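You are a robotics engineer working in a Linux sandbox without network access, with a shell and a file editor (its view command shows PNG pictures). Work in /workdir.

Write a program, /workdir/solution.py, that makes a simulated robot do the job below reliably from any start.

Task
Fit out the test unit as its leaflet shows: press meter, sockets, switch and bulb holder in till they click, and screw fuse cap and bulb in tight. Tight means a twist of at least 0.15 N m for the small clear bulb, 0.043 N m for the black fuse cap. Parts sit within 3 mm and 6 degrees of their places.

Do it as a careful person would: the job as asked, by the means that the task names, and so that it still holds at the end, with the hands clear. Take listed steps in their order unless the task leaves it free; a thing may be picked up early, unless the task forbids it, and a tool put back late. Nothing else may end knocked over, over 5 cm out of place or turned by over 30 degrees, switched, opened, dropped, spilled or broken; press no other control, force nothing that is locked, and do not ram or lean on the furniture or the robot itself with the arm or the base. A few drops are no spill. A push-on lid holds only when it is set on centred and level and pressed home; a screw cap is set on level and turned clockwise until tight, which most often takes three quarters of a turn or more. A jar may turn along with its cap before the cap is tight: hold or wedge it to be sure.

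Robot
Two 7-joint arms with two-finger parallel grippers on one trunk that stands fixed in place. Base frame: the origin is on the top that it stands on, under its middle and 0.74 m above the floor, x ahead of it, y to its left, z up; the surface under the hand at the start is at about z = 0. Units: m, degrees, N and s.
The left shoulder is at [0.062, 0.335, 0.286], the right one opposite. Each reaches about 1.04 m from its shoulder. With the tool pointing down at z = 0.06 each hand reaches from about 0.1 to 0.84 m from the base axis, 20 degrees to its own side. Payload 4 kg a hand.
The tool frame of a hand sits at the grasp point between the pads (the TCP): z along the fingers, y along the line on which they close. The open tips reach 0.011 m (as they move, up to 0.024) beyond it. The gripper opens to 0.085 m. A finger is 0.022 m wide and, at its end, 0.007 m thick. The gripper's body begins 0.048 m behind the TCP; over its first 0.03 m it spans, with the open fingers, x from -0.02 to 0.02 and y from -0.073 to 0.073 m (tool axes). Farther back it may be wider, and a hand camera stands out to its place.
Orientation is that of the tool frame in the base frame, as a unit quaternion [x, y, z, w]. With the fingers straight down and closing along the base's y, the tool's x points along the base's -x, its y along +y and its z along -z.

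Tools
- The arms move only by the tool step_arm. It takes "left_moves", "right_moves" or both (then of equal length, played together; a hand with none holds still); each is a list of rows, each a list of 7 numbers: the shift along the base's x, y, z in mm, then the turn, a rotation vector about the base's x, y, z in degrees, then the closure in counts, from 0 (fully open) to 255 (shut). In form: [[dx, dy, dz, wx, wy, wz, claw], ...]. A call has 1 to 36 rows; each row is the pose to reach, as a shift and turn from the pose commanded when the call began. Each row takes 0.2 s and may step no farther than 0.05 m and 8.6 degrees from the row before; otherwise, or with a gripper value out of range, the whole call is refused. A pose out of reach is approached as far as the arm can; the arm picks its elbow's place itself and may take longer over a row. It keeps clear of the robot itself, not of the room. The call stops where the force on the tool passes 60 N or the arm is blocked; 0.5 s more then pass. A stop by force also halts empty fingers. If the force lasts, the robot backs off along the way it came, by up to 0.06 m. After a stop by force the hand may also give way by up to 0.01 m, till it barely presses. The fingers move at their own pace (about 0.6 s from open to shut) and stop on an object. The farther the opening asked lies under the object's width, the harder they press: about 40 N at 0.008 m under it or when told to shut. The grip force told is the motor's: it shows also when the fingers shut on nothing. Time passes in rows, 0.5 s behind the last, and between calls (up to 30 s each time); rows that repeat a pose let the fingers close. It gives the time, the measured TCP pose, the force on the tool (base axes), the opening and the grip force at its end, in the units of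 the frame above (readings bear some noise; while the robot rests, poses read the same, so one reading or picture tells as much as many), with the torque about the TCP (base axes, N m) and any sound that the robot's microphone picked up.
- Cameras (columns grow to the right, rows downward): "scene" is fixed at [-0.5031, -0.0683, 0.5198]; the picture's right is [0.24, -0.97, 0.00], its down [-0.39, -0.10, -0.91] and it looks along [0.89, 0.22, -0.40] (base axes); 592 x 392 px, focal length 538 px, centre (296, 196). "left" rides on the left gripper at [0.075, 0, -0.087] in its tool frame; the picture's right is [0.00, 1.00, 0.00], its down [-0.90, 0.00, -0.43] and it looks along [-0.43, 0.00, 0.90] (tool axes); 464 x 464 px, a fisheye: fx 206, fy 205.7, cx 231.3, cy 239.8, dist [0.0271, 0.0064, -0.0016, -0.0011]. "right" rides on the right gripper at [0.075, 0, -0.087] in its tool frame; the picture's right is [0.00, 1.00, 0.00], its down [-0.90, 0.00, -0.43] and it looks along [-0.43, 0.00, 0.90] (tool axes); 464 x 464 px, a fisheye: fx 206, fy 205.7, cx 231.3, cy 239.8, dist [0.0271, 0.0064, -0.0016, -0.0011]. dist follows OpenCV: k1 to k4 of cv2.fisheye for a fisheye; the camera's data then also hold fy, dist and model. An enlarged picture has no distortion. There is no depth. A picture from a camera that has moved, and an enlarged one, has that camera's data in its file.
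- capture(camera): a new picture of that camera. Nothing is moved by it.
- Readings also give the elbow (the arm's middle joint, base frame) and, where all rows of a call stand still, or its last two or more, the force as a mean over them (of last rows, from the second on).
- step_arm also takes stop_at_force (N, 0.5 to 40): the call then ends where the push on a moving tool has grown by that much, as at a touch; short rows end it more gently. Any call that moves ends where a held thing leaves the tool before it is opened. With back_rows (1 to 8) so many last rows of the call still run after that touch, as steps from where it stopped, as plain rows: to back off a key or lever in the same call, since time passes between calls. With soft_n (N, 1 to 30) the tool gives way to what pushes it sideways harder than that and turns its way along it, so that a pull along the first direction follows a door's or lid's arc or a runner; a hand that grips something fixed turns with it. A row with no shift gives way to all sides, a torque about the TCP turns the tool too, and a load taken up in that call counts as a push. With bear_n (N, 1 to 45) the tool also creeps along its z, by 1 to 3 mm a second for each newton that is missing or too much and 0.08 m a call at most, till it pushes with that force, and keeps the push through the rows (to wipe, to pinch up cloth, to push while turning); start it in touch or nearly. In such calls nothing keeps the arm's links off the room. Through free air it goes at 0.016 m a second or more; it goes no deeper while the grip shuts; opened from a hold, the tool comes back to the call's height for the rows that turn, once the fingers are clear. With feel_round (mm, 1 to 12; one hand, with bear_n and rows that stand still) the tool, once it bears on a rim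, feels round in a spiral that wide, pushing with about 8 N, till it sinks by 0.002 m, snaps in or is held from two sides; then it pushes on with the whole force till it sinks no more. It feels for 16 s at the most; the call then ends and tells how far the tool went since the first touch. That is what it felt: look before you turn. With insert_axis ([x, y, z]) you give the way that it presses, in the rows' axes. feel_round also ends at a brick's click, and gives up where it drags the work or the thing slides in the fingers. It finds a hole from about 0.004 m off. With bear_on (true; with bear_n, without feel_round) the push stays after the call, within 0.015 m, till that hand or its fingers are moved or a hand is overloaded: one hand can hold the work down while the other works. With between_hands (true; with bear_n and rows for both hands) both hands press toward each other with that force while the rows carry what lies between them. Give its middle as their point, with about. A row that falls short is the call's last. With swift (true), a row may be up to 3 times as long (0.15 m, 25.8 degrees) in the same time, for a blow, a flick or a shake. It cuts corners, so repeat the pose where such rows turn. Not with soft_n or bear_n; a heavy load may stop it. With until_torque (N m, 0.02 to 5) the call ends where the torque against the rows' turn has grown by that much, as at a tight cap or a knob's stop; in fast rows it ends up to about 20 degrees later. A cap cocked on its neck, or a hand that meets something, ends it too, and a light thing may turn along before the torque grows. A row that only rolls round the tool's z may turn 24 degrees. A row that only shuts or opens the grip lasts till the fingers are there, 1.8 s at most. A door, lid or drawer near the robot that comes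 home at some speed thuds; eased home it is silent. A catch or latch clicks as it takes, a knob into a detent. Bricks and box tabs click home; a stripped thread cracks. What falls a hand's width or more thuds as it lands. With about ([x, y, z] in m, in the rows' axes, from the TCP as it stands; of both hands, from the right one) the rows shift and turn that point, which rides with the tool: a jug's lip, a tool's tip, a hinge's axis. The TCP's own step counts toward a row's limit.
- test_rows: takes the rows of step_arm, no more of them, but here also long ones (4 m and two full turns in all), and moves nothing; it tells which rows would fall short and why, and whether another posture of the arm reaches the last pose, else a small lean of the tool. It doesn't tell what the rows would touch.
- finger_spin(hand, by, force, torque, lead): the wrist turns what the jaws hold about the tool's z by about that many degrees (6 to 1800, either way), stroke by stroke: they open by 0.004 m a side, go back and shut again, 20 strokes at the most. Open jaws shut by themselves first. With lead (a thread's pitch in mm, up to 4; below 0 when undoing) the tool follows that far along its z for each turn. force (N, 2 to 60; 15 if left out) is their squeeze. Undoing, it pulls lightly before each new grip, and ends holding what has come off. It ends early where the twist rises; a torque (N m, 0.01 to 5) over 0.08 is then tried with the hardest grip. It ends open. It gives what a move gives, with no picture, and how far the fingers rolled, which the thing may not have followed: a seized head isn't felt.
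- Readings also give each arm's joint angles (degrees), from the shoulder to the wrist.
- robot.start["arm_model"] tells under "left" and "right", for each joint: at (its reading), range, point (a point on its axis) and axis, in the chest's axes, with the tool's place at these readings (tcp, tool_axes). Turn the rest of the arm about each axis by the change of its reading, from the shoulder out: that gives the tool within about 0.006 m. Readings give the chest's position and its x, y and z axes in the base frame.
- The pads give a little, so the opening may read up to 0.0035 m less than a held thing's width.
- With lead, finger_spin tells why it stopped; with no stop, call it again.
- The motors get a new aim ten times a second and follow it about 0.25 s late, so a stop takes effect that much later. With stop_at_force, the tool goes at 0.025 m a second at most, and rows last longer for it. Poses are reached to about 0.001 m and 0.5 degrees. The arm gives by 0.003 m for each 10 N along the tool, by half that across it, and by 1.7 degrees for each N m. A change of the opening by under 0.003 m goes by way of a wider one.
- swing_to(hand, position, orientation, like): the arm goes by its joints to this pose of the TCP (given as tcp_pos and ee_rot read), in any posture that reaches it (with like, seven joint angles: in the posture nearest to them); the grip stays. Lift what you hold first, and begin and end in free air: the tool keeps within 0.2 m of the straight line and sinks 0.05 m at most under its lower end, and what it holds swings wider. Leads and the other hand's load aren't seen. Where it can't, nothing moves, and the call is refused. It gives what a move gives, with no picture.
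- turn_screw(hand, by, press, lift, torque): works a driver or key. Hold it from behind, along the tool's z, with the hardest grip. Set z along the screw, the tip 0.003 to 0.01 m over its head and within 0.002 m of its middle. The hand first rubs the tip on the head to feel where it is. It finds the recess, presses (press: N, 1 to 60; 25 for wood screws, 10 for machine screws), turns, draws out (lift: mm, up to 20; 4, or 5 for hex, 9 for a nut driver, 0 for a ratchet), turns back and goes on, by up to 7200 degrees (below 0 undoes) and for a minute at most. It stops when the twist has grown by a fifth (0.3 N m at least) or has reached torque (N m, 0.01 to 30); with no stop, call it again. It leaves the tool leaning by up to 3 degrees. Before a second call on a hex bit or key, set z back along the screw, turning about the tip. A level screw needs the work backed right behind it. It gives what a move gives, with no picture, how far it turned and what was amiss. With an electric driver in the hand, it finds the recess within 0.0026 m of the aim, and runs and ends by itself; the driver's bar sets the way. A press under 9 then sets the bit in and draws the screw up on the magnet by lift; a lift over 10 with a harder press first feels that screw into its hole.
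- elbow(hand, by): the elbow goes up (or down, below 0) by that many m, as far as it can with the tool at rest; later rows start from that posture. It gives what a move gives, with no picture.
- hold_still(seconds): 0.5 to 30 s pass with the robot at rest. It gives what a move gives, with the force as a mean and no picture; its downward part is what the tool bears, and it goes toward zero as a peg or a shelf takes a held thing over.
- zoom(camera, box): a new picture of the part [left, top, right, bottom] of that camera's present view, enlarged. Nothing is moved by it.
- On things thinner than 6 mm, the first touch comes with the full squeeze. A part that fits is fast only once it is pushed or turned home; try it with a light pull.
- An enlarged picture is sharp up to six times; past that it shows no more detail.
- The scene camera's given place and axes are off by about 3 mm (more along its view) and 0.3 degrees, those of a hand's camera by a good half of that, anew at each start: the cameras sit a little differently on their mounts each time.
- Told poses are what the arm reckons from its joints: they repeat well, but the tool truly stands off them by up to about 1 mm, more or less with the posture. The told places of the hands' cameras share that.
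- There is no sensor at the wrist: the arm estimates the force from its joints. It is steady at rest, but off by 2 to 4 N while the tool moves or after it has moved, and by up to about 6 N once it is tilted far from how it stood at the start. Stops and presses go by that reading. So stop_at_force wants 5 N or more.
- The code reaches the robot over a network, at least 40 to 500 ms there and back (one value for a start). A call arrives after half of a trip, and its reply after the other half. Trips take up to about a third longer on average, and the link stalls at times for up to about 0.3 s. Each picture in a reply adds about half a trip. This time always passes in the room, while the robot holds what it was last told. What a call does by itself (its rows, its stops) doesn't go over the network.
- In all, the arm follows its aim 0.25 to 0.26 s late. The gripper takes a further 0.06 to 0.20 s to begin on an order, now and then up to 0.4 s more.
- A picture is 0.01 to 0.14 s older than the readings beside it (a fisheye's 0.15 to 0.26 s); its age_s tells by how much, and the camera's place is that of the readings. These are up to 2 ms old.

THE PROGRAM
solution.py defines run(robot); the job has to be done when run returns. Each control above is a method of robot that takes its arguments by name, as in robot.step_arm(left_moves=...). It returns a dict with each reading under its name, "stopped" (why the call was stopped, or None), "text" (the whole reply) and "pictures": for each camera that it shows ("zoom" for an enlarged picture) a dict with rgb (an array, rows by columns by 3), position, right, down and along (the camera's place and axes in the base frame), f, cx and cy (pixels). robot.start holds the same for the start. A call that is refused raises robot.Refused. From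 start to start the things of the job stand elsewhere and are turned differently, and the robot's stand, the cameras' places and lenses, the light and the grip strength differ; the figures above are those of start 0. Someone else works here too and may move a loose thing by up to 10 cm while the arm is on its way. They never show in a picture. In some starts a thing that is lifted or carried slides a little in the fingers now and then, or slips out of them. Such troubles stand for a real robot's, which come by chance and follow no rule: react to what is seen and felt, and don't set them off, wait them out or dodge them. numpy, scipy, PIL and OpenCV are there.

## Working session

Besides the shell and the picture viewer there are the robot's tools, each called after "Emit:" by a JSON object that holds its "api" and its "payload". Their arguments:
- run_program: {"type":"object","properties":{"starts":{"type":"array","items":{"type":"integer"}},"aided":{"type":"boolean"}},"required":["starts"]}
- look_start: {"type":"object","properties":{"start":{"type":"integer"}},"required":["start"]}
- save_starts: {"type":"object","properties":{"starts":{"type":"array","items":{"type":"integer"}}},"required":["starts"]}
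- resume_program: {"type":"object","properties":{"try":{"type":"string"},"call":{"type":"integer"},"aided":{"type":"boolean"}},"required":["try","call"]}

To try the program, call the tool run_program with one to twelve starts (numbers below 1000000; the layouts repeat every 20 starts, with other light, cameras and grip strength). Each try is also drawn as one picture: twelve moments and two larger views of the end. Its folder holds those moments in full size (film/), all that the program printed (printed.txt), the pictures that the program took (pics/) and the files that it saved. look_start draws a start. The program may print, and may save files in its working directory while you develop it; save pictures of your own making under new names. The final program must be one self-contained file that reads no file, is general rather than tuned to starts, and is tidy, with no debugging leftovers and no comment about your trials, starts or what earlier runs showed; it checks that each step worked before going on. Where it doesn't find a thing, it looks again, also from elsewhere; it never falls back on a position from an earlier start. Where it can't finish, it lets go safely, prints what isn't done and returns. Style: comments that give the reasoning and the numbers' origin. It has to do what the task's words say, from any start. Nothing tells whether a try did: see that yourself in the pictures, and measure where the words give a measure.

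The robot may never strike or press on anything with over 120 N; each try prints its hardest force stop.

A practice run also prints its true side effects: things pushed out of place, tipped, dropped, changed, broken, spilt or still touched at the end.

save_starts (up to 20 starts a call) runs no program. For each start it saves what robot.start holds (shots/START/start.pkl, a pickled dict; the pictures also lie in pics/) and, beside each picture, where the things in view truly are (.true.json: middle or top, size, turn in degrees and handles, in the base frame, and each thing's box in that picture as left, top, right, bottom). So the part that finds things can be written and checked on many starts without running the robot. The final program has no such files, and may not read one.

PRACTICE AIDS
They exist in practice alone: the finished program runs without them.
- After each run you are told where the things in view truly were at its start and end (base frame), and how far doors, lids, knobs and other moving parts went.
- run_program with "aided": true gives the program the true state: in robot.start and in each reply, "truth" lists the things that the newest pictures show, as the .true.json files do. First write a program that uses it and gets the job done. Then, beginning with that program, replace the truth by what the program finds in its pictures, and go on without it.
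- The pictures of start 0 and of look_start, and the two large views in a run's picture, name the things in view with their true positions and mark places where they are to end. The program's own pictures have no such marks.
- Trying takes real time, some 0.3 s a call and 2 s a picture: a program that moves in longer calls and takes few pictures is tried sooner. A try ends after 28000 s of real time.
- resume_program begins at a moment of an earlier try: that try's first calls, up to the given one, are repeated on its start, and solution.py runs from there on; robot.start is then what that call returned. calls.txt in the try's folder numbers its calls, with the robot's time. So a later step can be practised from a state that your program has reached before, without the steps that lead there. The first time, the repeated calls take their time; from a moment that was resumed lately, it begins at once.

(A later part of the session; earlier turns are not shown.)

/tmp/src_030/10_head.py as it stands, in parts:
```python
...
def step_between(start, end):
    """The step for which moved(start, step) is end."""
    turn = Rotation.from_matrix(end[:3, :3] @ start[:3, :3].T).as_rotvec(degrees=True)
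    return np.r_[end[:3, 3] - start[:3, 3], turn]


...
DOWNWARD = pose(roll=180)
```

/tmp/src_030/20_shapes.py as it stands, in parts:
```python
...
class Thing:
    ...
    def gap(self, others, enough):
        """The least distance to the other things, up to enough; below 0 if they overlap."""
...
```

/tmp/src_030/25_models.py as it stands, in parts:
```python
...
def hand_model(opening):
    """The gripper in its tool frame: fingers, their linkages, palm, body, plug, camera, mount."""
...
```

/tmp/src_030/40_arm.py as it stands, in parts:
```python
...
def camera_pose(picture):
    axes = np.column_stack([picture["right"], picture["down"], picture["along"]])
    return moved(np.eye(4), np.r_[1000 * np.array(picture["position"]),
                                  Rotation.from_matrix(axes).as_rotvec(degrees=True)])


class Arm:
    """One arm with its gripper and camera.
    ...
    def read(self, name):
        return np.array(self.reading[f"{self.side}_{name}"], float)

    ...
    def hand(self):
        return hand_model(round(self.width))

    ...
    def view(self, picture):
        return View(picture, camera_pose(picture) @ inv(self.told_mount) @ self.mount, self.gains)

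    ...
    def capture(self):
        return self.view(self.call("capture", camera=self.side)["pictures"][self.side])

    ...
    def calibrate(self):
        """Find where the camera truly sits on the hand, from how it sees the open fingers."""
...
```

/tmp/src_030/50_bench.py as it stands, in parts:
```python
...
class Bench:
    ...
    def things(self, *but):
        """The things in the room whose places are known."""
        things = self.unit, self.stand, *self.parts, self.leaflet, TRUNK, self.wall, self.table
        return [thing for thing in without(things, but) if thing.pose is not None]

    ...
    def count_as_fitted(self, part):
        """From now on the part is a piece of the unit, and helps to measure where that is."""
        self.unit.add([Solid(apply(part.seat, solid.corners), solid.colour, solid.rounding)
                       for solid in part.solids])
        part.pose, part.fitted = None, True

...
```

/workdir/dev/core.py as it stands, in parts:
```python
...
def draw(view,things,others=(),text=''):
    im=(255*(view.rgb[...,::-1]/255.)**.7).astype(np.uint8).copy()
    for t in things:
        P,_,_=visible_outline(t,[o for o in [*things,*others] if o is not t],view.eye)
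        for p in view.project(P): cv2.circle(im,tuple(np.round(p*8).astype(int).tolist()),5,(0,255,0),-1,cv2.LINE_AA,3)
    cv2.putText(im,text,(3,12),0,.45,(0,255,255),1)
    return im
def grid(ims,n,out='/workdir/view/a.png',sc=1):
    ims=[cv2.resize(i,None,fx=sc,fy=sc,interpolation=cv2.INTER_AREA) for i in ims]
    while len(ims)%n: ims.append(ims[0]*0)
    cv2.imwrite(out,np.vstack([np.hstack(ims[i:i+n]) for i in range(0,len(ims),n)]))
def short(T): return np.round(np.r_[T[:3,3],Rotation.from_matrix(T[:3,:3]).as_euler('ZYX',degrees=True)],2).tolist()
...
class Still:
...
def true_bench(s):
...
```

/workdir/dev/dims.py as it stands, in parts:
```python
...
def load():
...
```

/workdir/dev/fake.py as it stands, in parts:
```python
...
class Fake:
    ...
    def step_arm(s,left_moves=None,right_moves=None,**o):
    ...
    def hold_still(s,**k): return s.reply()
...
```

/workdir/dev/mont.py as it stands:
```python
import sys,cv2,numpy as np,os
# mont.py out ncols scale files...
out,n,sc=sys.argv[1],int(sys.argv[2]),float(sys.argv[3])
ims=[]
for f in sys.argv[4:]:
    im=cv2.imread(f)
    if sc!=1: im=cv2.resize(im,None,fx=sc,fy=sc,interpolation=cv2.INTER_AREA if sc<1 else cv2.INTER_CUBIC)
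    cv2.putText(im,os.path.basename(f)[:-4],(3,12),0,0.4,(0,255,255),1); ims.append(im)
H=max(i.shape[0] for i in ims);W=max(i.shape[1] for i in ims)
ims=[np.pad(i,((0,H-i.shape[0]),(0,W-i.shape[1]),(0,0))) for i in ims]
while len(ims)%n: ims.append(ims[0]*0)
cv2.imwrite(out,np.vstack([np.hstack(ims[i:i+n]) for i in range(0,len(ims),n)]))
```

Emit:
{"api": "run_program", "payload": {"starts": [272,273,274,275,276,277,278,279,285,299,294,292]}}

```text
start 272: the program ran to its end; ended at 835 s after 286 calls; force stops 0; side effects: none; picture: runs/031_start272/film.png
truly, at the start (base frame, m): panel meter middle [0.544, 0.302, 0.015], turned 107.0 degrees; black socket module middle [0.275, 0.307, 0.015], turned 96.0 degrees; white socket module middle [0.326, 0.367, 0.015], turned -166.0 degrees; red switch module middle [0.142, 0.204, 0.013], turned -16.0 degrees; black fuse cap middle [0.108, -0.203, 0.017], turned 50.0 degrees; white bulb holder middle [0.211, 0.181, 0.019], turned -58.0 degrees; small clear bulb middle [0.135, -0.01, 0.037], turned 147.0 degrees; test unit leaflet middle [0.474, -0.097, 0.133], turned -136.0 degrees; bulb stand middle [0.21, -0.101, 0.013], turned -135.0 degrees
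truly, at the end (base frame, m): panel meter middle [0.39, 0.116, 0.051], turned -135.0 degrees; black socket module middle [0.352, 0.174, 0.051], turned 45.0 degrees; white socket module middle [0.311, 0.133, 0.051], turned -135.0 degrees; red switch module middle [0.276, 0.097, 0.055], turned 44.0 degrees; black fuse cap middle [0.248, 0.07, 0.057], turned 125.0 degrees; white bulb holder middle [0.311, 0.04, 0.063], turned -135.0 degrees; small clear bulb middle [0.311, 0.04, 0.097], turned 180.0 degrees; test unit leaflet middle [0.474, -0.097, 0.133], turned -136.0 degrees; bulb stand middle [0.21, -0.101, 0.013], turned -135.0 degrees
All parts are fitted.

start 273: the program ran to its end; ended at 721 s after 243 calls; force stops 0; side effects: none; picture: runs/031_start273/film.png
truly, at the start (base frame, m): panel meter middle [0.249, 0.239, 0.015], turned -23.0 degrees; black socket module middle [0.72, 0.259, 0.015], turned 151.0 degrees; white socket module middle [0.487, 0.303, 0.015], turned 100.0 degrees; red switch module middle [0.18, 0.093, 0.013], turned 35.0 degrees; black fuse cap middle [0.226, 0.049, 0.017], turned -119.0 degrees; white bulb holder middle [0.165, 0.163, 0.019], turned -117.0 degrees; small clear bulb middle [0.344, -0.012, 0.037], turned 168.0 degrees; test unit leaflet middle [0.537, -0.03, 0.133], turned -134.0 degrees; bulb stand middle [0.245, -0.066, 0.013], turned -135.0 degrees
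truly, at the end (base frame, m): panel meter middle [0.426, 0.151, 0.051], turned -135.0 degrees; black socket module middle [0.387, 0.209, 0.051], turned 45.0 degrees; white socket module middle [0.346, 0.168, 0.051], turned 45.0 degrees; red switch module middle [0.311, 0.133, 0.055], turned 45.0 degrees; black fuse cap middle [0.284, 0.105, 0.057], turned -180.0 degrees; white bulb holder middle [0.346, 0.075, 0.063], turned -136.0 degrees; small clear bulb middle [0.346, 0.075, 0.097], turned 169.0 degrees; test unit leaflet middle [0.537, -0.03, 0.133], turned -134.0 degrees; bulb stand middle [0.245, -0.066, 0.013], turned -135.0 degrees
All parts are fitted.

start 274: the program ran to its end; ended at 767 s after 286 calls; force stops 0; side effects: none; picture: runs/031_start274/film.png
truly, at the start (base frame, m): panel meter middle [0.117, 0.076, 0.015], turned 164.0 degrees; black socket module middle [0.415, 0.126, 0.015], turned -85.0 degrees; white socket module middle [0.314, -0.079, 0.015], turned 160.0 degrees; red switch module middle [0.064, -0.052, 0.013], turned -167.0 degrees; black fuse cap middle [0.244, 0.216, 0.017], turned 153.0 degrees; white bulb holder middle [-0.061, -0.146, 0.019], turned -75.0 degrees; small clear bulb middle [0.13, -0.071, 0.037], turned 148.0 degrees; test unit leaflet middle [0.435, -0.15, 0.133], turned -135.0 degrees; bulb stand middle [0.139, -0.172, 0.013], turned -135.0 degrees
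truly, at the end (base frame, m): panel meter middle [0.32, 0.045, 0.051], turned -135.0 degrees; black socket module middle [0.281, 0.103, 0.051], turned -135.0 degrees; white socket module middle [0.24, 0.062, 0.051], turned 45.0 degrees; red switch module middle [0.205, 0.027, 0.055], turned 45.0 degrees; black fuse cap middle [0.177, -0.001, 0.057], turned 124.0 degrees; white bulb holder middle [0.24, -0.031, 0.063], turned 46.0 degrees; small clear bulb middle [0.24, -0.031, 0.097], turned 162.0 degrees; test unit leaflet middle [0.435, -0.15, 0.133], turned -135.0 degrees
All parts are fitted.

start 275: the program ran to its end; ended at 679 s after 271 calls; force stops 0; side effects: none; picture: runs/031_start275/film.png
truly, at the start (base frame, m): panel meter middle [0.539, 0.172, 0.015], turned 26.0 degrees; black socket module middle [0.26, 0.303, 0.015], turned 12.0 degrees; white socket module middle [0.317, -0.056, 0.015], turned 74.0 degrees; red switch module middle [0.186, -0.295, 0.013], turned 11.0 degrees; black fuse cap middle [0.243, -0.091, 0.017], turned 147.0 degrees; white bulb holder middle [0.122, 0.082, 0.019], turned -45.0 degrees; small clear bulb middle [0.078, -0.106, 0.037], turned 99.0 degrees; test unit leaflet middle [0.465, -0.106, 0.133], turned -136.0 degrees; bulb stand middle [0.175, -0.136, 0.013], turned -135.0 degrees
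truly, at the end (base frame, m): panel meter middle [0.355, 0.081, 0.051], turned -135.0 degrees; black socket module middle [0.317, 0.139, 0.051], turned 45.0 degrees; white socket module middle [0.276, 0.098, 0.051], turned -135.0 degrees; red switch module middle [0.241, 0.062, 0.055], turned -135.0 degrees; black fuse cap middle [0.213, 0.035, 0.057], turned -150.0 degrees; white bulb holder middle [0.276, 0.004, 0.063], turned -45.0 degrees; small clear bulb middle [0.276, 0.004, 0.097], turned 131.0 degrees; test unit leaflet middle [0.465, -0.106, 0.133], turned -136.0 degrees
switch: it is no longer where it was seen
All parts are fitted.

start 276: the program ran to its end; ended at 721 s after 263 calls; force stops 0; side effects: none; picture: runs/031_start276/film.png
truly, at the start (base frame, m): panel meter middle [0.491, 0.274, 0.015], turned -150.0 degrees; black socket module middle [0.59, 0.336, 0.015], turned -33.0 degrees; white socket module middle [0.278, 0.243, 0.015], turned 64.0 degrees; red switch module middle [0.11, 0.165, 0.013], turned 152.0 degrees; black fuse cap middle [0.085, -0.069, 0.017], turned -69.0 degrees; white bulb holder middle [0.216, 0.193, 0.019], turned -13.0 degrees; small clear bulb middle [0.157, -0.002, 0.037], turned 40.0 degrees; test unit leaflet middle [0.562, -0.007, 0.133], turned -132.0 degrees; bulb stand middle [0.21, -0.101, 0.013], turned -135.0 degrees
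truly, at the end (base frame, m): panel meter middle [0.39, 0.116, 0.051], turned -135.0 degrees; black socket module middle [0.352, 0.174, 0.051], turned -135.0 degrees; white socket module middle [0.311, 0.133, 0.051], turned 45.0 degrees; red switch module middle [0.276, 0.098, 0.055], turned 45.0 degrees; black fuse cap middle [0.248, 0.07, 0.057], turned -97.0 degrees; white bulb holder middle [0.311, 0.04, 0.063], turned -45.0 degrees; small clear bulb middle [0.311, 0.04, 0.097], turned -5.0 degrees; test unit leaflet middle [0.562, -0.007, 0.133], turned -132.0 degrees; bulb stand middle [0.21, -0.101, 0.013], turned -135.0 degrees
white socket: it is no longer where it was seen
bulb holder: it has slid in the fingers
All parts are fitted.

start 277: the program ran to its end; ended at 625 s after 246 calls; force stops 0; side effects: none; picture: runs/031_start277/film.png
truly, at the start (base frame, m): panel meter middle [0.286, -0.107, 0.015], turned 51.0 degrees; black socket module middle [0.416, 0.201, 0.015], turned 80.0 degrees; white socket module middle [0.353, 0.318, 0.015], turned 60.0 degrees; red switch module middle [0.408, 0.058, 0.013], turned -136.0 degrees; black fuse cap middle [0.108, 0.047, 0.017], turned -9.0 degrees; white bulb holder middle [0.282, 0.203, 0.019], turned -41.0 degrees; small clear bulb middle [0.187, -0.206, 0.037], turned -139.0 degrees; test unit leaflet middle [0.435, -0.15, 0.133], turned -135.0 degrees; bulb stand middle [0.139, -0.172, 0.013], turned -135.0 degrees
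truly, at the end (base frame, m): panel meter middle [0.32, 0.045, 0.051], turned -135.0 degrees; black socket module middle [0.281, 0.103, 0.051], turned 45.0 degrees; white socket module middle [0.24, 0.062, 0.051], turned 45.0 degrees; red switch module middle [0.205, 0.027, 0.055], turned -135.0 degrees; black fuse cap middle [0.177, -0.001, 0.057], turned 23.0 degrees; white bulb holder middle [0.24, -0.031, 0.063], turned -45.0 degrees; small clear bulb middle [0.24, -0.031, 0.097], turned -124.0 degrees; test unit leaflet middle [0.435, -0.15, 0.133], turned -135.0 degrees
meter: it is no longer where it was seen
All parts are fitted.

start 278: the program ran to its end; ended at 649 s after 246 calls; force stops 0; side effects: none; picture: runs/031_start278/film.png
truly, at the start (base frame, m): panel meter middle [0.476, 0.443, 0.015], turned 113.0 degrees; black socket module middle [0.407, 0.363, 0.015], turned -140.0 degrees; white socket module middle [0.301, 0.322, 0.015], turned -51.0 degrees; red switch module middle [0.045, 0.097, 0.013], turned -98.0 degrees; black fuse cap middle [0.202, 0.227, 0.017], turned 85.0 degrees; white bulb holder middle [0.109, 0.126, 0.019], turned -172.0 degrees; small clear bulb middle [0.379, 0.079, 0.037], turned -30.0 degrees; test unit leaflet middle [0.501, 0.003, 0.133], turned -135.0 degrees; bulb stand middle [0.21, -0.03, 0.013], turned -135.0 degrees
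truly, at the end (base frame, m): panel meter middle [0.39, 0.187, 0.051], turned -135.0 degrees; black socket module middle [0.352, 0.245, 0.051], turned -135.0 degrees; white socket module middle [0.311, 0.204, 0.051], turned -135.0 degrees; red switch module middle [0.276, 0.168, 0.055], turned -135.0 degrees; black fuse cap middle [0.248, 0.141, 0.057], turned 26.0 degrees; white bulb holder middle [0.311, 0.11, 0.063], turned 135.0 degrees; small clear bulb middle [0.311, 0.11, 0.097], turned -105.0 degrees; test unit leaflet middle [0.501, 0.003, 0.133], turned -135.0 degrees; bulb stand middle [0.21, -0.03, 0.013], turned -135.0 degrees
meter: it is no longer where it was seen
All parts are fitted.

start 279: the program ran to its end; ended at 1067 s after 388 calls; force stops 0; side effects: none; picture: runs/031_start279/film.png
truly, at the start (base frame, m): panel meter middle [0.156, 0.147, 0.015], turned 116.0 degrees; black socket module middle [0.227, 0.289, 0.015], turned 148.0 degrees; white socket module middle [0.474, 0.289, 0.015], turned 62.0 degrees; red switch module middle [0.095, -0.029, 0.013], turned -63.0 degrees; black fuse cap middle [0.128, -0.243, 0.017], turned 128.0 degrees; white bulb holder middle [0.275, -0.083, 0.019], turned 113.0 degrees; small clear bulb middle [0.246, -0.283, 0.037], turned -83.0 degrees; test unit leaflet middle [0.455, -0.121, 0.133], turned -136.0 degrees; bulb stand middle [0.175, -0.136, 0.013], turned -135.0 degrees
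truly, at the end (base frame, m): panel meter middle [0.355, 0.081, 0.051], turned -135.0 degrees; black socket module middle [0.317, 0.139, 0.051], turned 45.0 degrees; white socket module middle [0.276, 0.098, 0.051], turned 46.0 degrees; red switch module middle [0.241, 0.062, 0.055], turned -135.0 degrees; black fuse cap middle [0.213, 0.035, 0.057], turned -157.0 degrees; white bulb holder middle [0.276, 0.004, 0.063], turned 135.0 degrees; small clear bulb middle [0.276, 0.004, 0.097], turned 22.0 degrees; test unit leaflet middle [0.455, -0.121, 0.133], turned -136.0 degrees
black socket: the hand was stopped on its way (stopped in row 10 (right hand): the held thing left the tool; the commanded pose is now the measured one)
All parts are fitted.

start 285: the program ran to its end; ended at 770 s after 300 calls; force stops 0; side effects: none; picture: runs/031_start285/film.png
truly, at the start (base frame, m): panel meter middle [0.409, 0.279, 0.015], turned -118.0 degrees; black socket module middle [0.272, 0.326, 0.015], turned -109.0 degrees; white socket module middle [0.237, 0.26, 0.015], turned -103.0 degrees; red switch module middle [0.456, 0.089, 0.013], turned 140.0 degrees; black fuse cap middle [0.24, 0.077, 0.017], turned -46.0 degrees; white bulb holder middle [0.464, -0.261, 0.019], turned -134.0 degrees; small clear bulb middle [0.406, -0.046, 0.019], turned -99.0 degrees; test unit leaflet middle [0.597, 0.053, 0.133], turned -86.0 degrees; bulb stand middle [0.42, -0.123, 0.013], turned -90.0 degrees
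truly, at the end (base frame, m): panel meter middle [0.394, 0.158, 0.051], turned -90.0 degrees; black socket module middle [0.326, 0.172, 0.051], turned -90.0 degrees; white socket module middle [0.326, 0.114, 0.051], turned -90.0 degrees; red switch module middle [0.326, 0.064, 0.055], turned 90.0 degrees; black fuse cap middle [0.326, 0.025, 0.057], turned -45.0 degrees; white bulb holder middle [0.392, 0.048, 0.063], turned -90.0 degrees; small clear bulb middle [0.392, 0.048, 0.097], turned -162.0 degrees; test unit leaflet middle [0.597, 0.053, 0.133], turned -86.0 degrees; bulb stand middle [0.42, -0.123, 0.013], turned -90.0 degrees
All parts are fitted.

start 299: the program ran to its end; ended at 755 s after 289 calls; force stops 0; side effects: none; picture: runs/031_start299/film.png
truly, at the start (base frame, m): panel meter middle [0.156, 0.147, 0.015], turned 116.0 degrees; black socket module middle [0.227, 0.289, 0.015], turned 148.0 degrees; white socket module middle [0.474, 0.289, 0.015], turned 62.0 degrees; red switch module middle [0.095, -0.029, 0.013], turned -63.0 degrees; black fuse cap middle [0.128, -0.243, 0.017], turned 128.0 degrees; white bulb holder middle [0.275, -0.083, 0.019], turned 113.0 degrees; small clear bulb middle [0.246, -0.283, 0.037], turned -83.0 degrees; test unit leaflet middle [0.455, -0.121, 0.133], turned -136.0 degrees; bulb stand middle [0.175, -0.136, 0.013], turned -135.0 degrees
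truly, at the end (base frame, m): panel meter middle [0.355, 0.081, 0.051], turned -135.0 degrees; black socket module middle [0.317, 0.139, 0.051], turned -135.0 degrees; white socket module middle [0.276, 0.098, 0.051], turned 45.0 degrees; red switch module middle [0.24, 0.062, 0.055], turned -136.0 degrees; black fuse cap middle [0.213, 0.035, 0.057], turned 97.0 degrees; white bulb holder middle [0.276, 0.004, 0.063], turned 136.0 degrees; small clear bulb middle [0.276, 0.004, 0.097], turned 24.0 degrees; test unit leaflet middle [0.455, -0.121, 0.133], turned -136.0 degrees
All parts are fitted.

start 294: the program ran to its end; ended at 848 s after 350 calls; force stops 0; side effects: none; picture: runs/031_start294/film.png
truly, at the start (base frame, m): panel meter middle [0.117, 0.076, 0.015], turned 164.0 degrees; black socket module middle [0.415, 0.126, 0.015], turned -85.0 degrees; white socket module middle [0.314, -0.079, 0.015], turned 160.0 degrees; red switch module middle [0.064, -0.052, 0.013], turned -167.0 degrees; black fuse cap middle [0.244, 0.216, 0.017], turned 153.0 degrees; small clear bulb middle [0.13, -0.071, 0.037], turned 148.0 degrees; test unit leaflet middle [0.435, -0.15, 0.133], turned -135.0 degrees; bulb stand middle [0.139, -0.172, 0.013], turned -135.0 degrees
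truly, at the end (base frame, m): panel meter middle [0.32, 0.045, 0.051], turned -135.0 degrees; black socket module middle [0.281, 0.103, 0.051], turned -134.0 degrees; white socket module middle [0.24, 0.062, 0.051], turned 45.0 degrees; red switch module middle [0.205, 0.027, 0.055], turned -135.0 degrees; black fuse cap middle [0.177, -0.001, 0.057], turned 155.0 degrees; white bulb holder middle [0.24, -0.031, 0.063], turned 45.0 degrees; small clear bulb middle [0.24, -0.031, 0.097], turned -179.0 degrees; test unit leaflet middle [0.435, -0.15, 0.133], turned -135.0 degrees
meter: the hand was stopped on its way (stopped in row 10 (left hand): the held thing left the tool; the commanded pose is now the measured one)
black socket: it slipped out of the fingers
black socket: it slipped out of the fingers
All parts are fitted.

start 292: the program ran to its end; ended at 976 s after 379 calls; force stops 0; side effects: none; picture: runs/031_start292/film.png
truly, at the start (base frame, m): panel meter middle [0.544, 0.302, 0.015], turned 107.0 degrees; black socket module middle [0.275, 0.307, 0.015], turned 96.0 degrees; white socket module middle [0.326, 0.367, 0.015], turned -166.0 degrees; red switch module middle [0.142, 0.204, 0.013], turned -16.0 degrees; black fuse cap middle [0.108, -0.203, 0.017], turned 50.0 degrees; white bulb holder middle [0.211, 0.181, 0.019], turned -58.0 degrees; small clear bulb middle [0.135, -0.01, 0.037], turned 147.0 degrees; test unit leaflet middle [0.474, -0.097, 0.133], turned -136.0 degrees; bulb stand middle [0.21, -0.101, 0.013], turned -135.0 degrees
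truly, at the end (base frame, m): panel meter middle [0.39, 0.116, 0.051], turned -135.0 degrees; black socket module middle [0.352, 0.174, 0.051], turned 45.0 degrees; white socket module middle [0.311, 0.133, 0.051], turned -135.0 degrees; red switch module middle [0.276, 0.097, 0.055], turned 45.0 degrees; black fuse cap middle [0.248, 0.07, 0.057], turned 150.0 degrees; white bulb holder middle [0.311, 0.04, 0.063], turned -135.0 degrees; small clear bulb middle [0.311, 0.04, 0.097], turned -166.0 degrees; test unit leaflet middle [0.474, -0.097, 0.133], turned -136.0 degrees; bulb stand middle [0.21, -0.101, 0.013], turned -135.0 degrees
meter: it is no longer where it was seen
white socket: the hand was stopped on its way (stopped in row 10 (left hand): the held thing left the tool; the commanded pose is now the measured one)
All parts are fitted.
```

```bash
cd /workdir; python dev/mont.py view/a.png 14 0.26 $(ls runs/030_start262/pics/*.png | tail -n +4); python -c "
import cv2; print(cv2.imread('view/a.png').shape)"
```

```text
(968, 1694, 3)
```

View /workdir/view/a.png

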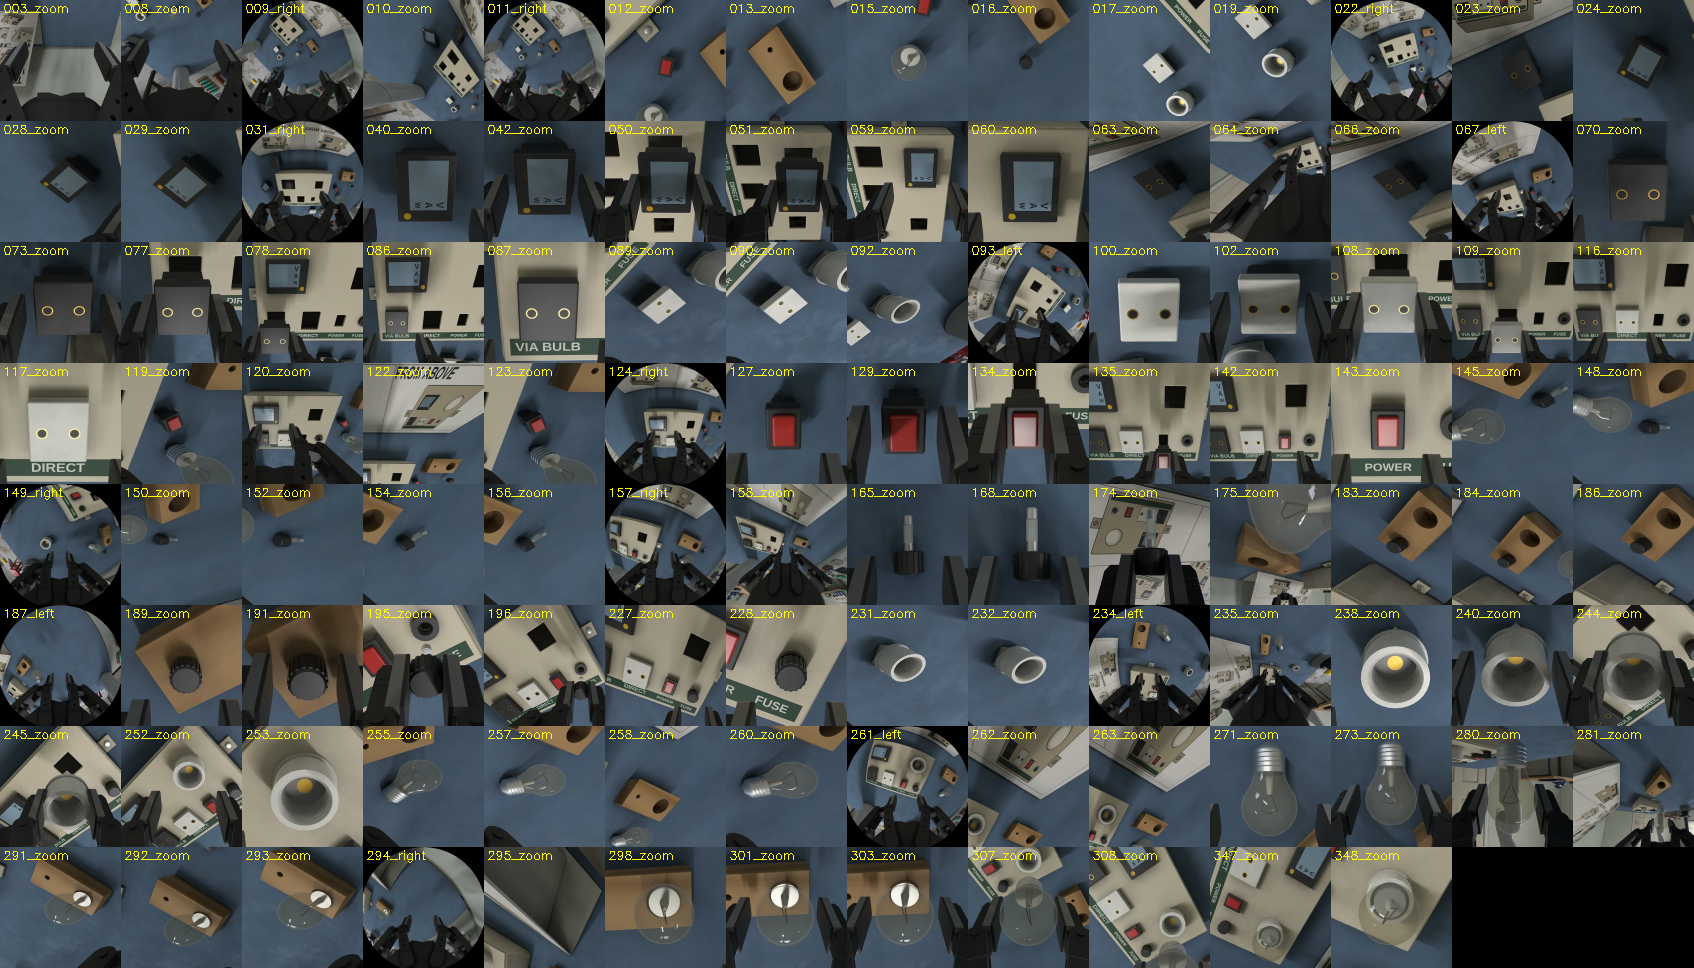

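Emit:
{"api": "save_starts", "payload": {"starts": [262]}}

```text
shots/262: start.pkl, pics/000_scene.true.json, pics/000_right.true.json, pics/000_left.true.json
```

```bash
cd /workdir && export OMP_NUM_THREADS=1 OPENBLAS_NUM_THREADS=1; cat > /tmp/h3.py <<'E'
exec(open('/workdir/dev/core.py').read())
D='runs/030_start262/pics/'
def pic(n):
    f=glob.glob(D+f'{n}_*.json')[0]; c=json.load(open(f)); c['rgb']=cv2.imread(f[:-4]+'png')[...,::-1]; return c
b=true_bench(262); o=Still(262); arm=Arm(o,'right'); b.arms[0]=b.arm=arm
for p in b.parts[:3]: b.count_as_fitted(p)
def at(c,w):
    T=camera_pose(c)@inv(arm.told_mount); arm.reading=dict(arm.reading,right_tcp_pos=T[:3,3]/1000,right_ee_rot=Rotation.from_matrix(T[:3,:3]).as_quat(),right_gripper_width=w/1000); return T
c=pic('008'); at(c,85.2); arm.zoom=lambda *a: arm.view(c); arm.calibrate(); print(step_between(arm.told_mount,arm.mount))
bulb=b.parts[6]; fuse=b.parts[4]; print('true',short(bulb.pose)); ims=[]
for n in (119,123,124,127,129,134,135,142,145,148,149,157):
    c=pic(n); hand=at(c,30); print(n,short(hand@DOWNWARD),'gap',[round(hand_model(w).at(hand).gap([bulb],99),1) for w in (17,25,30)],'bulb in tool',short(inv(hand)@bulb.pose)[:3]); ims.append(draw(arm.view(c),[bulb,fuse],b.things(bulb,fuse),str(n)))
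grid(ims,4,sc=.9)
E
python /tmp/h3.py; sed -n 108,136p runs/030_start262/calls.txt | awk '{printf "%s %s %s; ",$1,$2,$4}'; ls runs/030_start262/film
```

```text
[-0.17  2.34 -0.83  0.   -0.   -0.  ]
true [293.0, -0.0, 0.0, -173.0, 0.0, 0.0]
119 [388.73, 234.79, 122.9, 0.16, 0.38, 0.08] gap [99, 99, 99] bulb in tool [-95.56, 234.71, 123.19]
123 [388.49, 234.79, 123.04, 0.16, 0.34, 0.09] gap [99, 99, 99] bulb in tool [-95.42, 234.71, 123.25]
124 [388.48, 234.79, 122.95, 0.16, 0.34, 0.09] gap [99, 99, 99] bulb in tool [-95.41, 234.71, 123.16]
127 [351.22, 36.81, 85.55, 37.25, 0.19, 0.08] gap [np.float64(34.1), np.float64(34.7), np.float64(35.3)] bulb in tool [-68.34, -5.82, 85.78]
129 [351.82, 37.13, 40.96, 37.56, -0.1, -0.03] gap [np.float64(28.0), np.float64(28.0), np.float64(28.0)] bulb in tool [-69.34, -6.44, 40.84]
134 [326.44, 161.18, 131.03, 0.28, 0.18, 0.05] gap [99, 99, 99] bulb in tool [-33.82, 161.13, 130.99]
135 [326.43, 161.02, 131.14, 0.32, 0.18, 0.05] gap [99, 99, 99] bulb in tool [-33.91, 160.94, 131.11]
142 [326.19, 161.99, 131.52, -0.58, -0.98, 0.05] gap [99, 99, 99] bulb in tool [-33.78, 162.43, 130.83]
145 [334.07, 117.48, 120.55, 19.96, 0.04, -0.06] gap [np.float64(57.4), np.float64(55.4), np.float64(54.3)] bulb in tool [-78.61, 96.29, 120.7]
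148 [214.22, 50.65, 120.59, 59.9, 0.15, 0.1] gap [np.float64(48.5), np.float64(45.3), np.float64(43.3)] bulb in tool [-4.0, 93.77, 120.44]
149 [214.03, 50.61, 120.29, 59.85, 0.14, 0.12] gap [np.float64(48.7), np.float64(45.3), np.float64(43.4)] bulb in tool [-3.79, 93.95, 120.1]
157 [383.07, 69.66, 114.54, 20.19, -0.05, -0.18] gap [np.float64(67.8), np.float64(67.8), np.float64(68.0)] bulb in tool [-108.68, 33.94, 114.55]
108 200.9 step_arm; 109 203.3 step_arm; 110 203.4 zoom; 111 204.1 zoom; 112 205.4 step_arm; 113 208.8 step_arm; 114 212.8 step_arm; 115 214.0 step_arm; 116 215.6 step_arm; 117 215.7 zoom; 118 215.9 zoom; 119 217.9 step_arm; 120 218.0 zoom; 121 232.8 step_arm; 122 232.9 zoom; 123 236.0 capture; 124 236.4 zoom; 125 240.3 step_arm; 126 240.4 zoom; 127 245.0 step_arm; 128 245.1 zoom; 129 247.9 zoom; 130 248.1 capture; 131 248.6 zoom; 132 262.1 step_arm; 133 265.5 swing_to; 134 268.9 swing_to; 135 270.3 step_arm; 136 273.3 step_arm; 00_0s.png
01_32s.png
02_70s.png
03_99s.png
04_129s.png
05_165s.png
06_233s.png
07_294s.png
08_378s.png
09_483s.png
10_640s.png
11_782s.png
```

View /workdir/view/a.png

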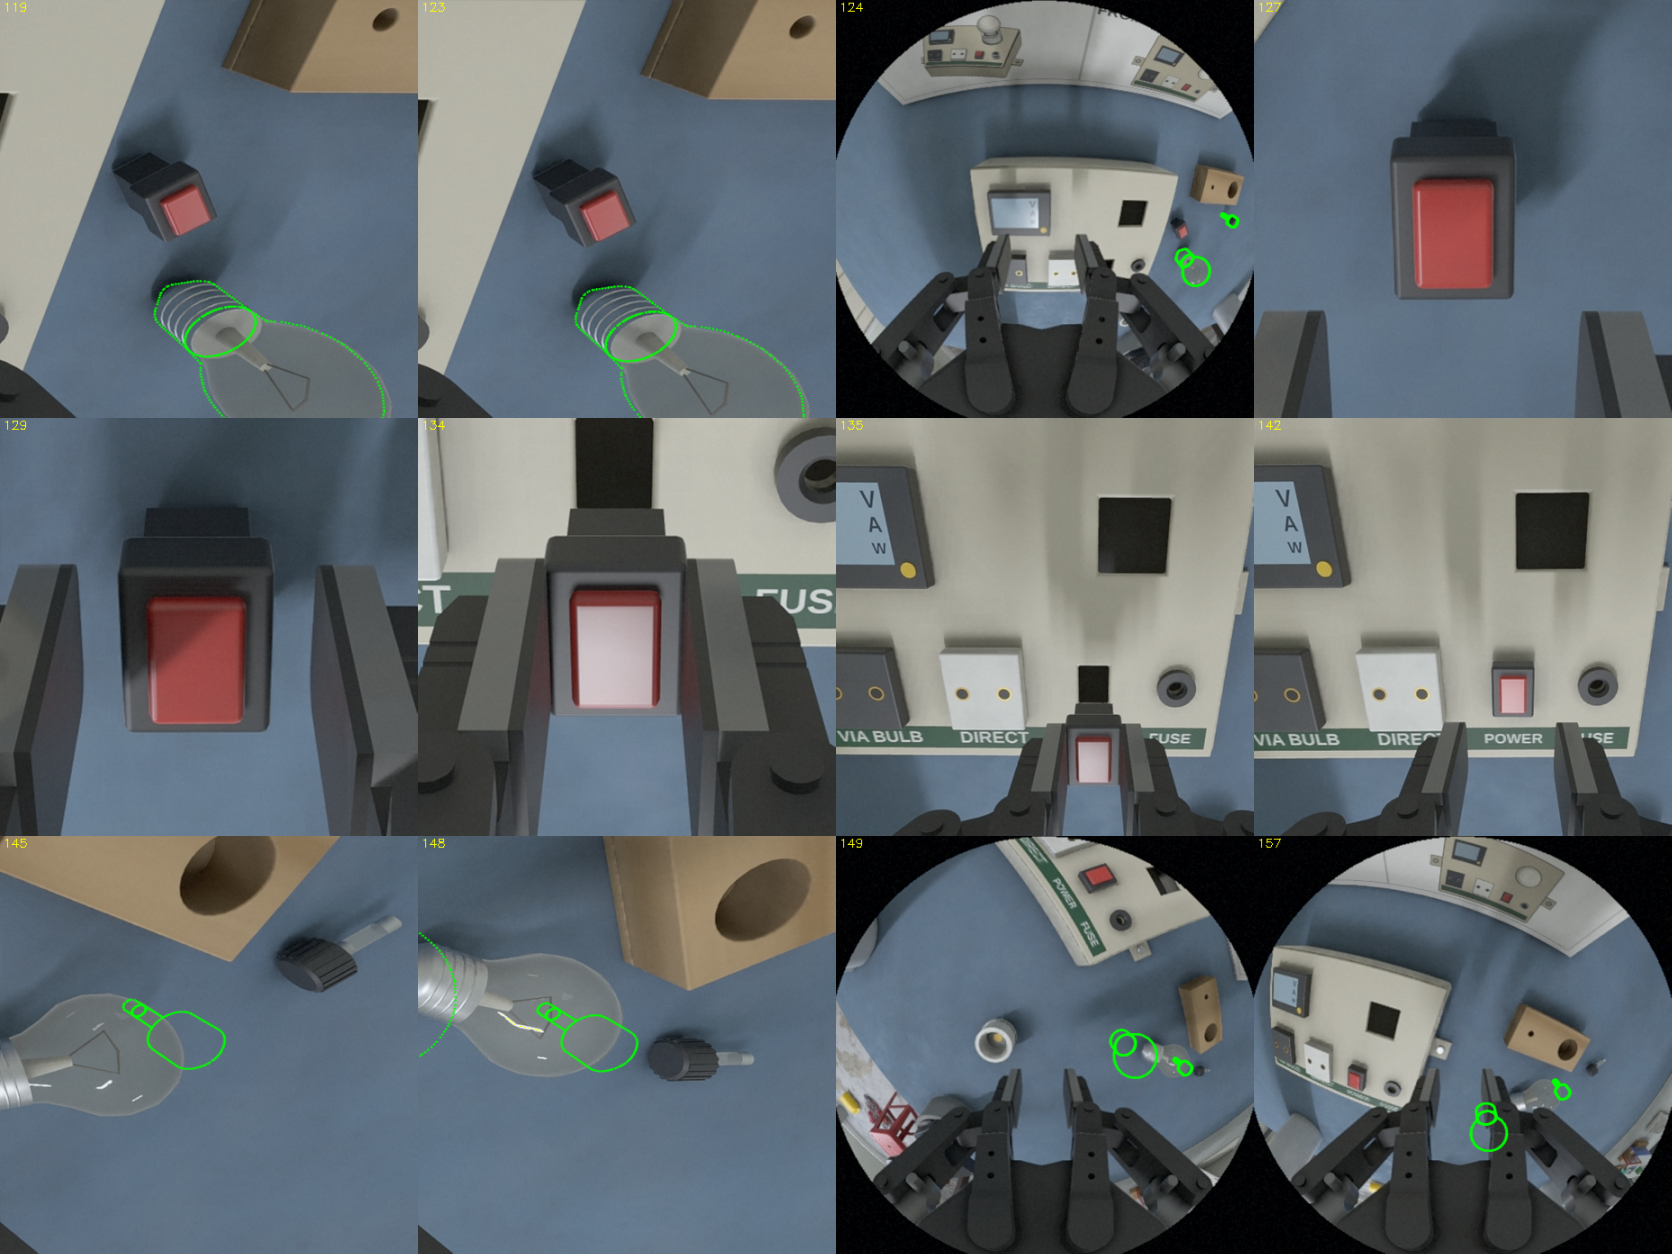

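```bash
cd /workdir && ls runs/030_start262/pics/*.png | tail -n +4 | xargs -n1 basename > /tmp/pp; grep -E "zoom|capture" runs/030_start262/calls.txt > /tmp/cc; paste /tmp/pp /tmp/cc | sed -n 44,58p; sed -n 98,112p runs/030_start262/calls.txt
cat > solution.py <<'E'
def run(robot):
    def tell(r):
        t = robot.capture(camera="scene")["truth"]
        print(r["right_tcp_pos"], r["right_wrist_force"], [(d["centre"], d["tilt"]) for d in t if d["name"] in ("small clear bulb", "black fuse cap")])
    tell(robot.hold_still(seconds=0.5))
    for k in range(5):
        tell(robot.step_arm(right_moves=[[0, 0, -4.5, 0, 0, 0, 164], [0, 0, -9, 0, 0, 0, 164]], stop_at_force=7))
E
```

```text
119_zoom.png	97 185.9 s zoom
120_zoom.png	98 189.2 s zoom
122_zoom.png	99 189.5 s zoom
123_zoom.png	100 189.7 s zoom
124_right.png	101 189.9 s capture
127_zoom.png	104 194.9 s zoom
129_zoom.png	106 197.5 s zoom
134_zoom.png	110 203.4 s zoom
135_zoom.png	111 204.1 s zoom
142_zoom.png	117 215.7 s zoom
143_zoom.png	118 215.9 s zoom
145_zoom.png	120 218.0 s zoom
148_zoom.png	122 232.9 s zoom
149_right.png	123 236.0 s capture
150_zoom.png	124 236.4 s zoom
98 189.2 s zoom
99 189.5 s zoom
100 189.7 s zoom
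101 189.9 s capture
102 191.9 s step_arm
103 194.8 s step_arm
104 194.9 s zoom
105 197.4 s step_arm
106 197.5 s zoom
107 199.3 s step_arm
108 200.9 s step_arm
109 203.3 s step_arm
110 203.4 s zoom
111 204.1 s zoom
112 205.4 s step_arm
```

Emit:
{"api": "resume_program", "payload": {"try": "030_start262", "call": 104, "aided": true}}

```text
start 262: the program ran to its end; ended at 202 s after 12 calls; force stops 0; side effects: none; picture: runs/033_start262/film.png
truly, at the start (base frame, m): panel meter middle [0.364, 0.392, 0.015], turned 127.0 degrees; black socket module middle [0.476, 0.311, 0.015], turned -85.0 degrees; white socket module middle [0.191, 0.144, 0.015], turned 174.0 degrees; red switch module middle [0.351, 0.039, 0.013], turned -52.0 degrees; black fuse cap middle [0.366, -0.079, 0.017], turned 45.0 degrees; white bulb holder middle [0.169, 0.079, 0.019], turned -174.0 degrees; small clear bulb middle [0.293, 0.001, 0.037], turned -173.0 degrees; bulb stand middle [0.42, -0.023, 0.013], turned -90.0 degrees; test unit leaflet middle [0.614, 0.202, 0.133], turned -90.0 degrees
truly, at the end (base frame, m): panel meter middle [0.394, 0.258, 0.051], turned -90.0 degrees; black socket module middle [0.326, 0.272, 0.051], turned -91.0 degrees; white socket module middle [0.326, 0.214, 0.051], turned 90.0 degrees; red switch module middle [0.351, 0.039, 0.013], turned -52.0 degrees; black fuse cap middle [0.414, -0.127, 0.008], turned 61.0 degrees; white bulb holder middle [0.169, 0.079, 0.019], turned -174.0 degrees; small clear bulb middle [0.34, -0.047, 0.019], turned -142.0 degrees; bulb stand middle [0.42, -0.023, 0.013], turned -90.0 degrees; test unit leaflet middle [0.614, 0.202, 0.133], turned -90.0 degrees
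[0.351, 0.0389, 0.0853] [-0.2, 0.4, 2.3] [([0.414, -0.127, 0.008], 90), ([0.34, -0.047, 0.019], 77)]
[0.3511, 0.0392, 0.0757] [-0.8, -0.1, 1.4] [([0.414, -0.127, 0.008], 90), ([0.34, -0.047, 0.019], 77)]
[0.3513, 0.0391, 0.0667] [-0.8, -1.3, 0.9] [([0.414, -0.127, 0.008], 90), ([0.34, -0.047, 0.019], 77)]
[0.3511, 0.0391, 0.0582] [-0.3, 0.2, 2.2] [([0.414, -0.127, 0.008], 90), ([0.34, -0.047, 0.019], 77)]
[0.3509, 0.0389, 0.0493] [0.2, 0.2, 2.2] [([0.414, -0.127, 0.008], 90), ([0.34, -0.047, 0.019], 77)]
[0.3512, 0.0393, 0.0399] [-1.7, -0.2, 1.8] [([0.414, -0.127, 0.008], 90), ([0.34, -0.047, 0.019], 77)]
```

```bash
cd /workdir && cp solution.py dev/e10.py && cp dev/solution_030.py solution.py
```

```text
(no output)
```

```bash
cd /workdir && cat > solution.py <<'E'
def run(robot):
    def tell(r):
        t = robot.capture(camera="scene")["truth"]
        print(r["right_tcp_pos"], [(d["centre"], d["tilt"]) for d in t if d["name"] in ("small clear bulb", "black fuse cap")])
    tell(robot.hold_still(seconds=0.5))
    for k in range(7):
        tell(robot.step_arm(right_moves=[[-37/7, -196/7, 1, 0, 0, 5.3, 164]]))
    for k in range(3):
        tell(robot.step_arm(right_moves=[[0, 0, -15, 0, 0, 0, 164]]))
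E
```

```text
(no output)
```

Emit:
{"api": "resume_program", "payload": {"try": "030_start262", "call": 102, "aided": true}}

```text
start 262: the program ran to its end; ended at 203 s after 22 calls; force stops 0; side effects: none; picture: runs/034_start262/film.png
truly, at the start (base frame, m): panel meter middle [0.364, 0.392, 0.015], turned 127.0 degrees; black socket module middle [0.476, 0.311, 0.015], turned -85.0 degrees; white socket module middle [0.191, 0.144, 0.015], turned 174.0 degrees; red switch module middle [0.351, 0.039, 0.013], turned -52.0 degrees; black fuse cap middle [0.366, -0.079, 0.017], turned 45.0 degrees; white bulb holder middle [0.169, 0.079, 0.019], turned -174.0 degrees; small clear bulb middle [0.293, 0.001, 0.037], turned -173.0 degrees; bulb stand middle [0.42, -0.023, 0.013], turned -90.0 degrees; test unit leaflet middle [0.614, 0.202, 0.133], turned -90.0 degrees
truly, at the end (base frame, m): panel meter middle [0.394, 0.258, 0.051], turned -90.0 degrees; black socket module middle [0.326, 0.272, 0.051], turned -91.0 degrees; white socket module middle [0.326, 0.214, 0.051], turned 90.0 degrees; red switch module middle [0.351, 0.039, 0.013], turned -52.0 degrees; black fuse cap middle [0.414, -0.127, 0.008], turned 61.0 degrees; white bulb holder middle [0.169, 0.079, 0.019], turned -174.0 degrees; small clear bulb middle [0.34, -0.047, 0.019], turned -142.0 degrees; bulb stand middle [0.42, -0.023, 0.013], turned -90.0 degrees; test unit leaflet middle [0.614, 0.202, 0.133], turned -90.0 degrees
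[0.3885, 0.2371, 0.1228] [([0.366, -0.079, 0.017], 0), ([0.293, 0.001, 0.037], 0)]
[0.3832, 0.2089, 0.1238] [([0.366, -0.079, 0.017], 0), ([0.293, 0.001, 0.037], 0)]
[0.3773, 0.1804, 0.1238] [([0.366, -0.079, 0.017], 0), ([0.293, 0.001, 0.037], 0)]
[0.3728, 0.1526, 0.1256] [([0.366, -0.079, 0.017], 0), ([0.293, 0.001, 0.037], 0)]
[0.3669, 0.1254, 0.1271] [([0.366, -0.079, 0.017], 0), ([0.293, 0.001, 0.037], 0)]
[0.3617, 0.0971, 0.1274] [([0.366, -0.079, 0.017], 0), ([0.293, 0.001, 0.037], 0)]
[0.3571, 0.0683, 0.1284] [([0.366, -0.079, 0.017], 0), ([0.293, 0.001, 0.037], 0)]
[0.3513, 0.0405, 0.1292] [([0.366, -0.079, 0.017], 0), ([0.326, -0.032, 0.03], 87)]
[0.3517, 0.0414, 0.1146] [([0.414, -0.127, 0.008], 90), ([0.34, -0.047, 0.019], 77)]
[0.3515, 0.0403, 0.0998] [([0.414, -0.127, 0.008], 90), ([0.34, -0.047, 0.019], 77)]
[0.3517, 0.0406, 0.0841] [([0.414, -0.127, 0.008], 90), ([0.34, -0.047, 0.019], 77)]
```

```bash
cd /workdir && cp dev/solution_030.py solution.py
```

```text
(no output)
```

```bash
cd /workdir; fs=""; for r in runs/030_start* runs/031_start*; do f=$(ls $r/pics/*zoom.png | tail -2 | head -1); cp $f /tmp/$(basename $r | cut -c10-).png; fs="$fs /tmp/$(basename $r | cut -c10-).png"; done; python dev/mont.py view/a.png 6 0.55 $fs
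python dev/mont.py view/b.png 20 0.2 $(for r in 030_start263 030_start268 030_start269 030_start270 031_start279 031_start292 031_start294; do ls runs/$r/pics/*zoom.png | tail -40; done); cmp solution.py runs/031_start292/solution.py && echo same; grep -n -i "trial\|debug\|truth\|open(\|imwrite\|pickle" solution.py; grep -n "print(" solution.py
```

```text
same
1854:                print(f"{part.name}: {setback}")
1866:        print(f"Stopping: {setback}")
1870:        print(f"The hand stays where it is: {setback}")
1872:    print("Not fitted: " + ", ".join(undone) if undone else "All parts are fitted.")
```

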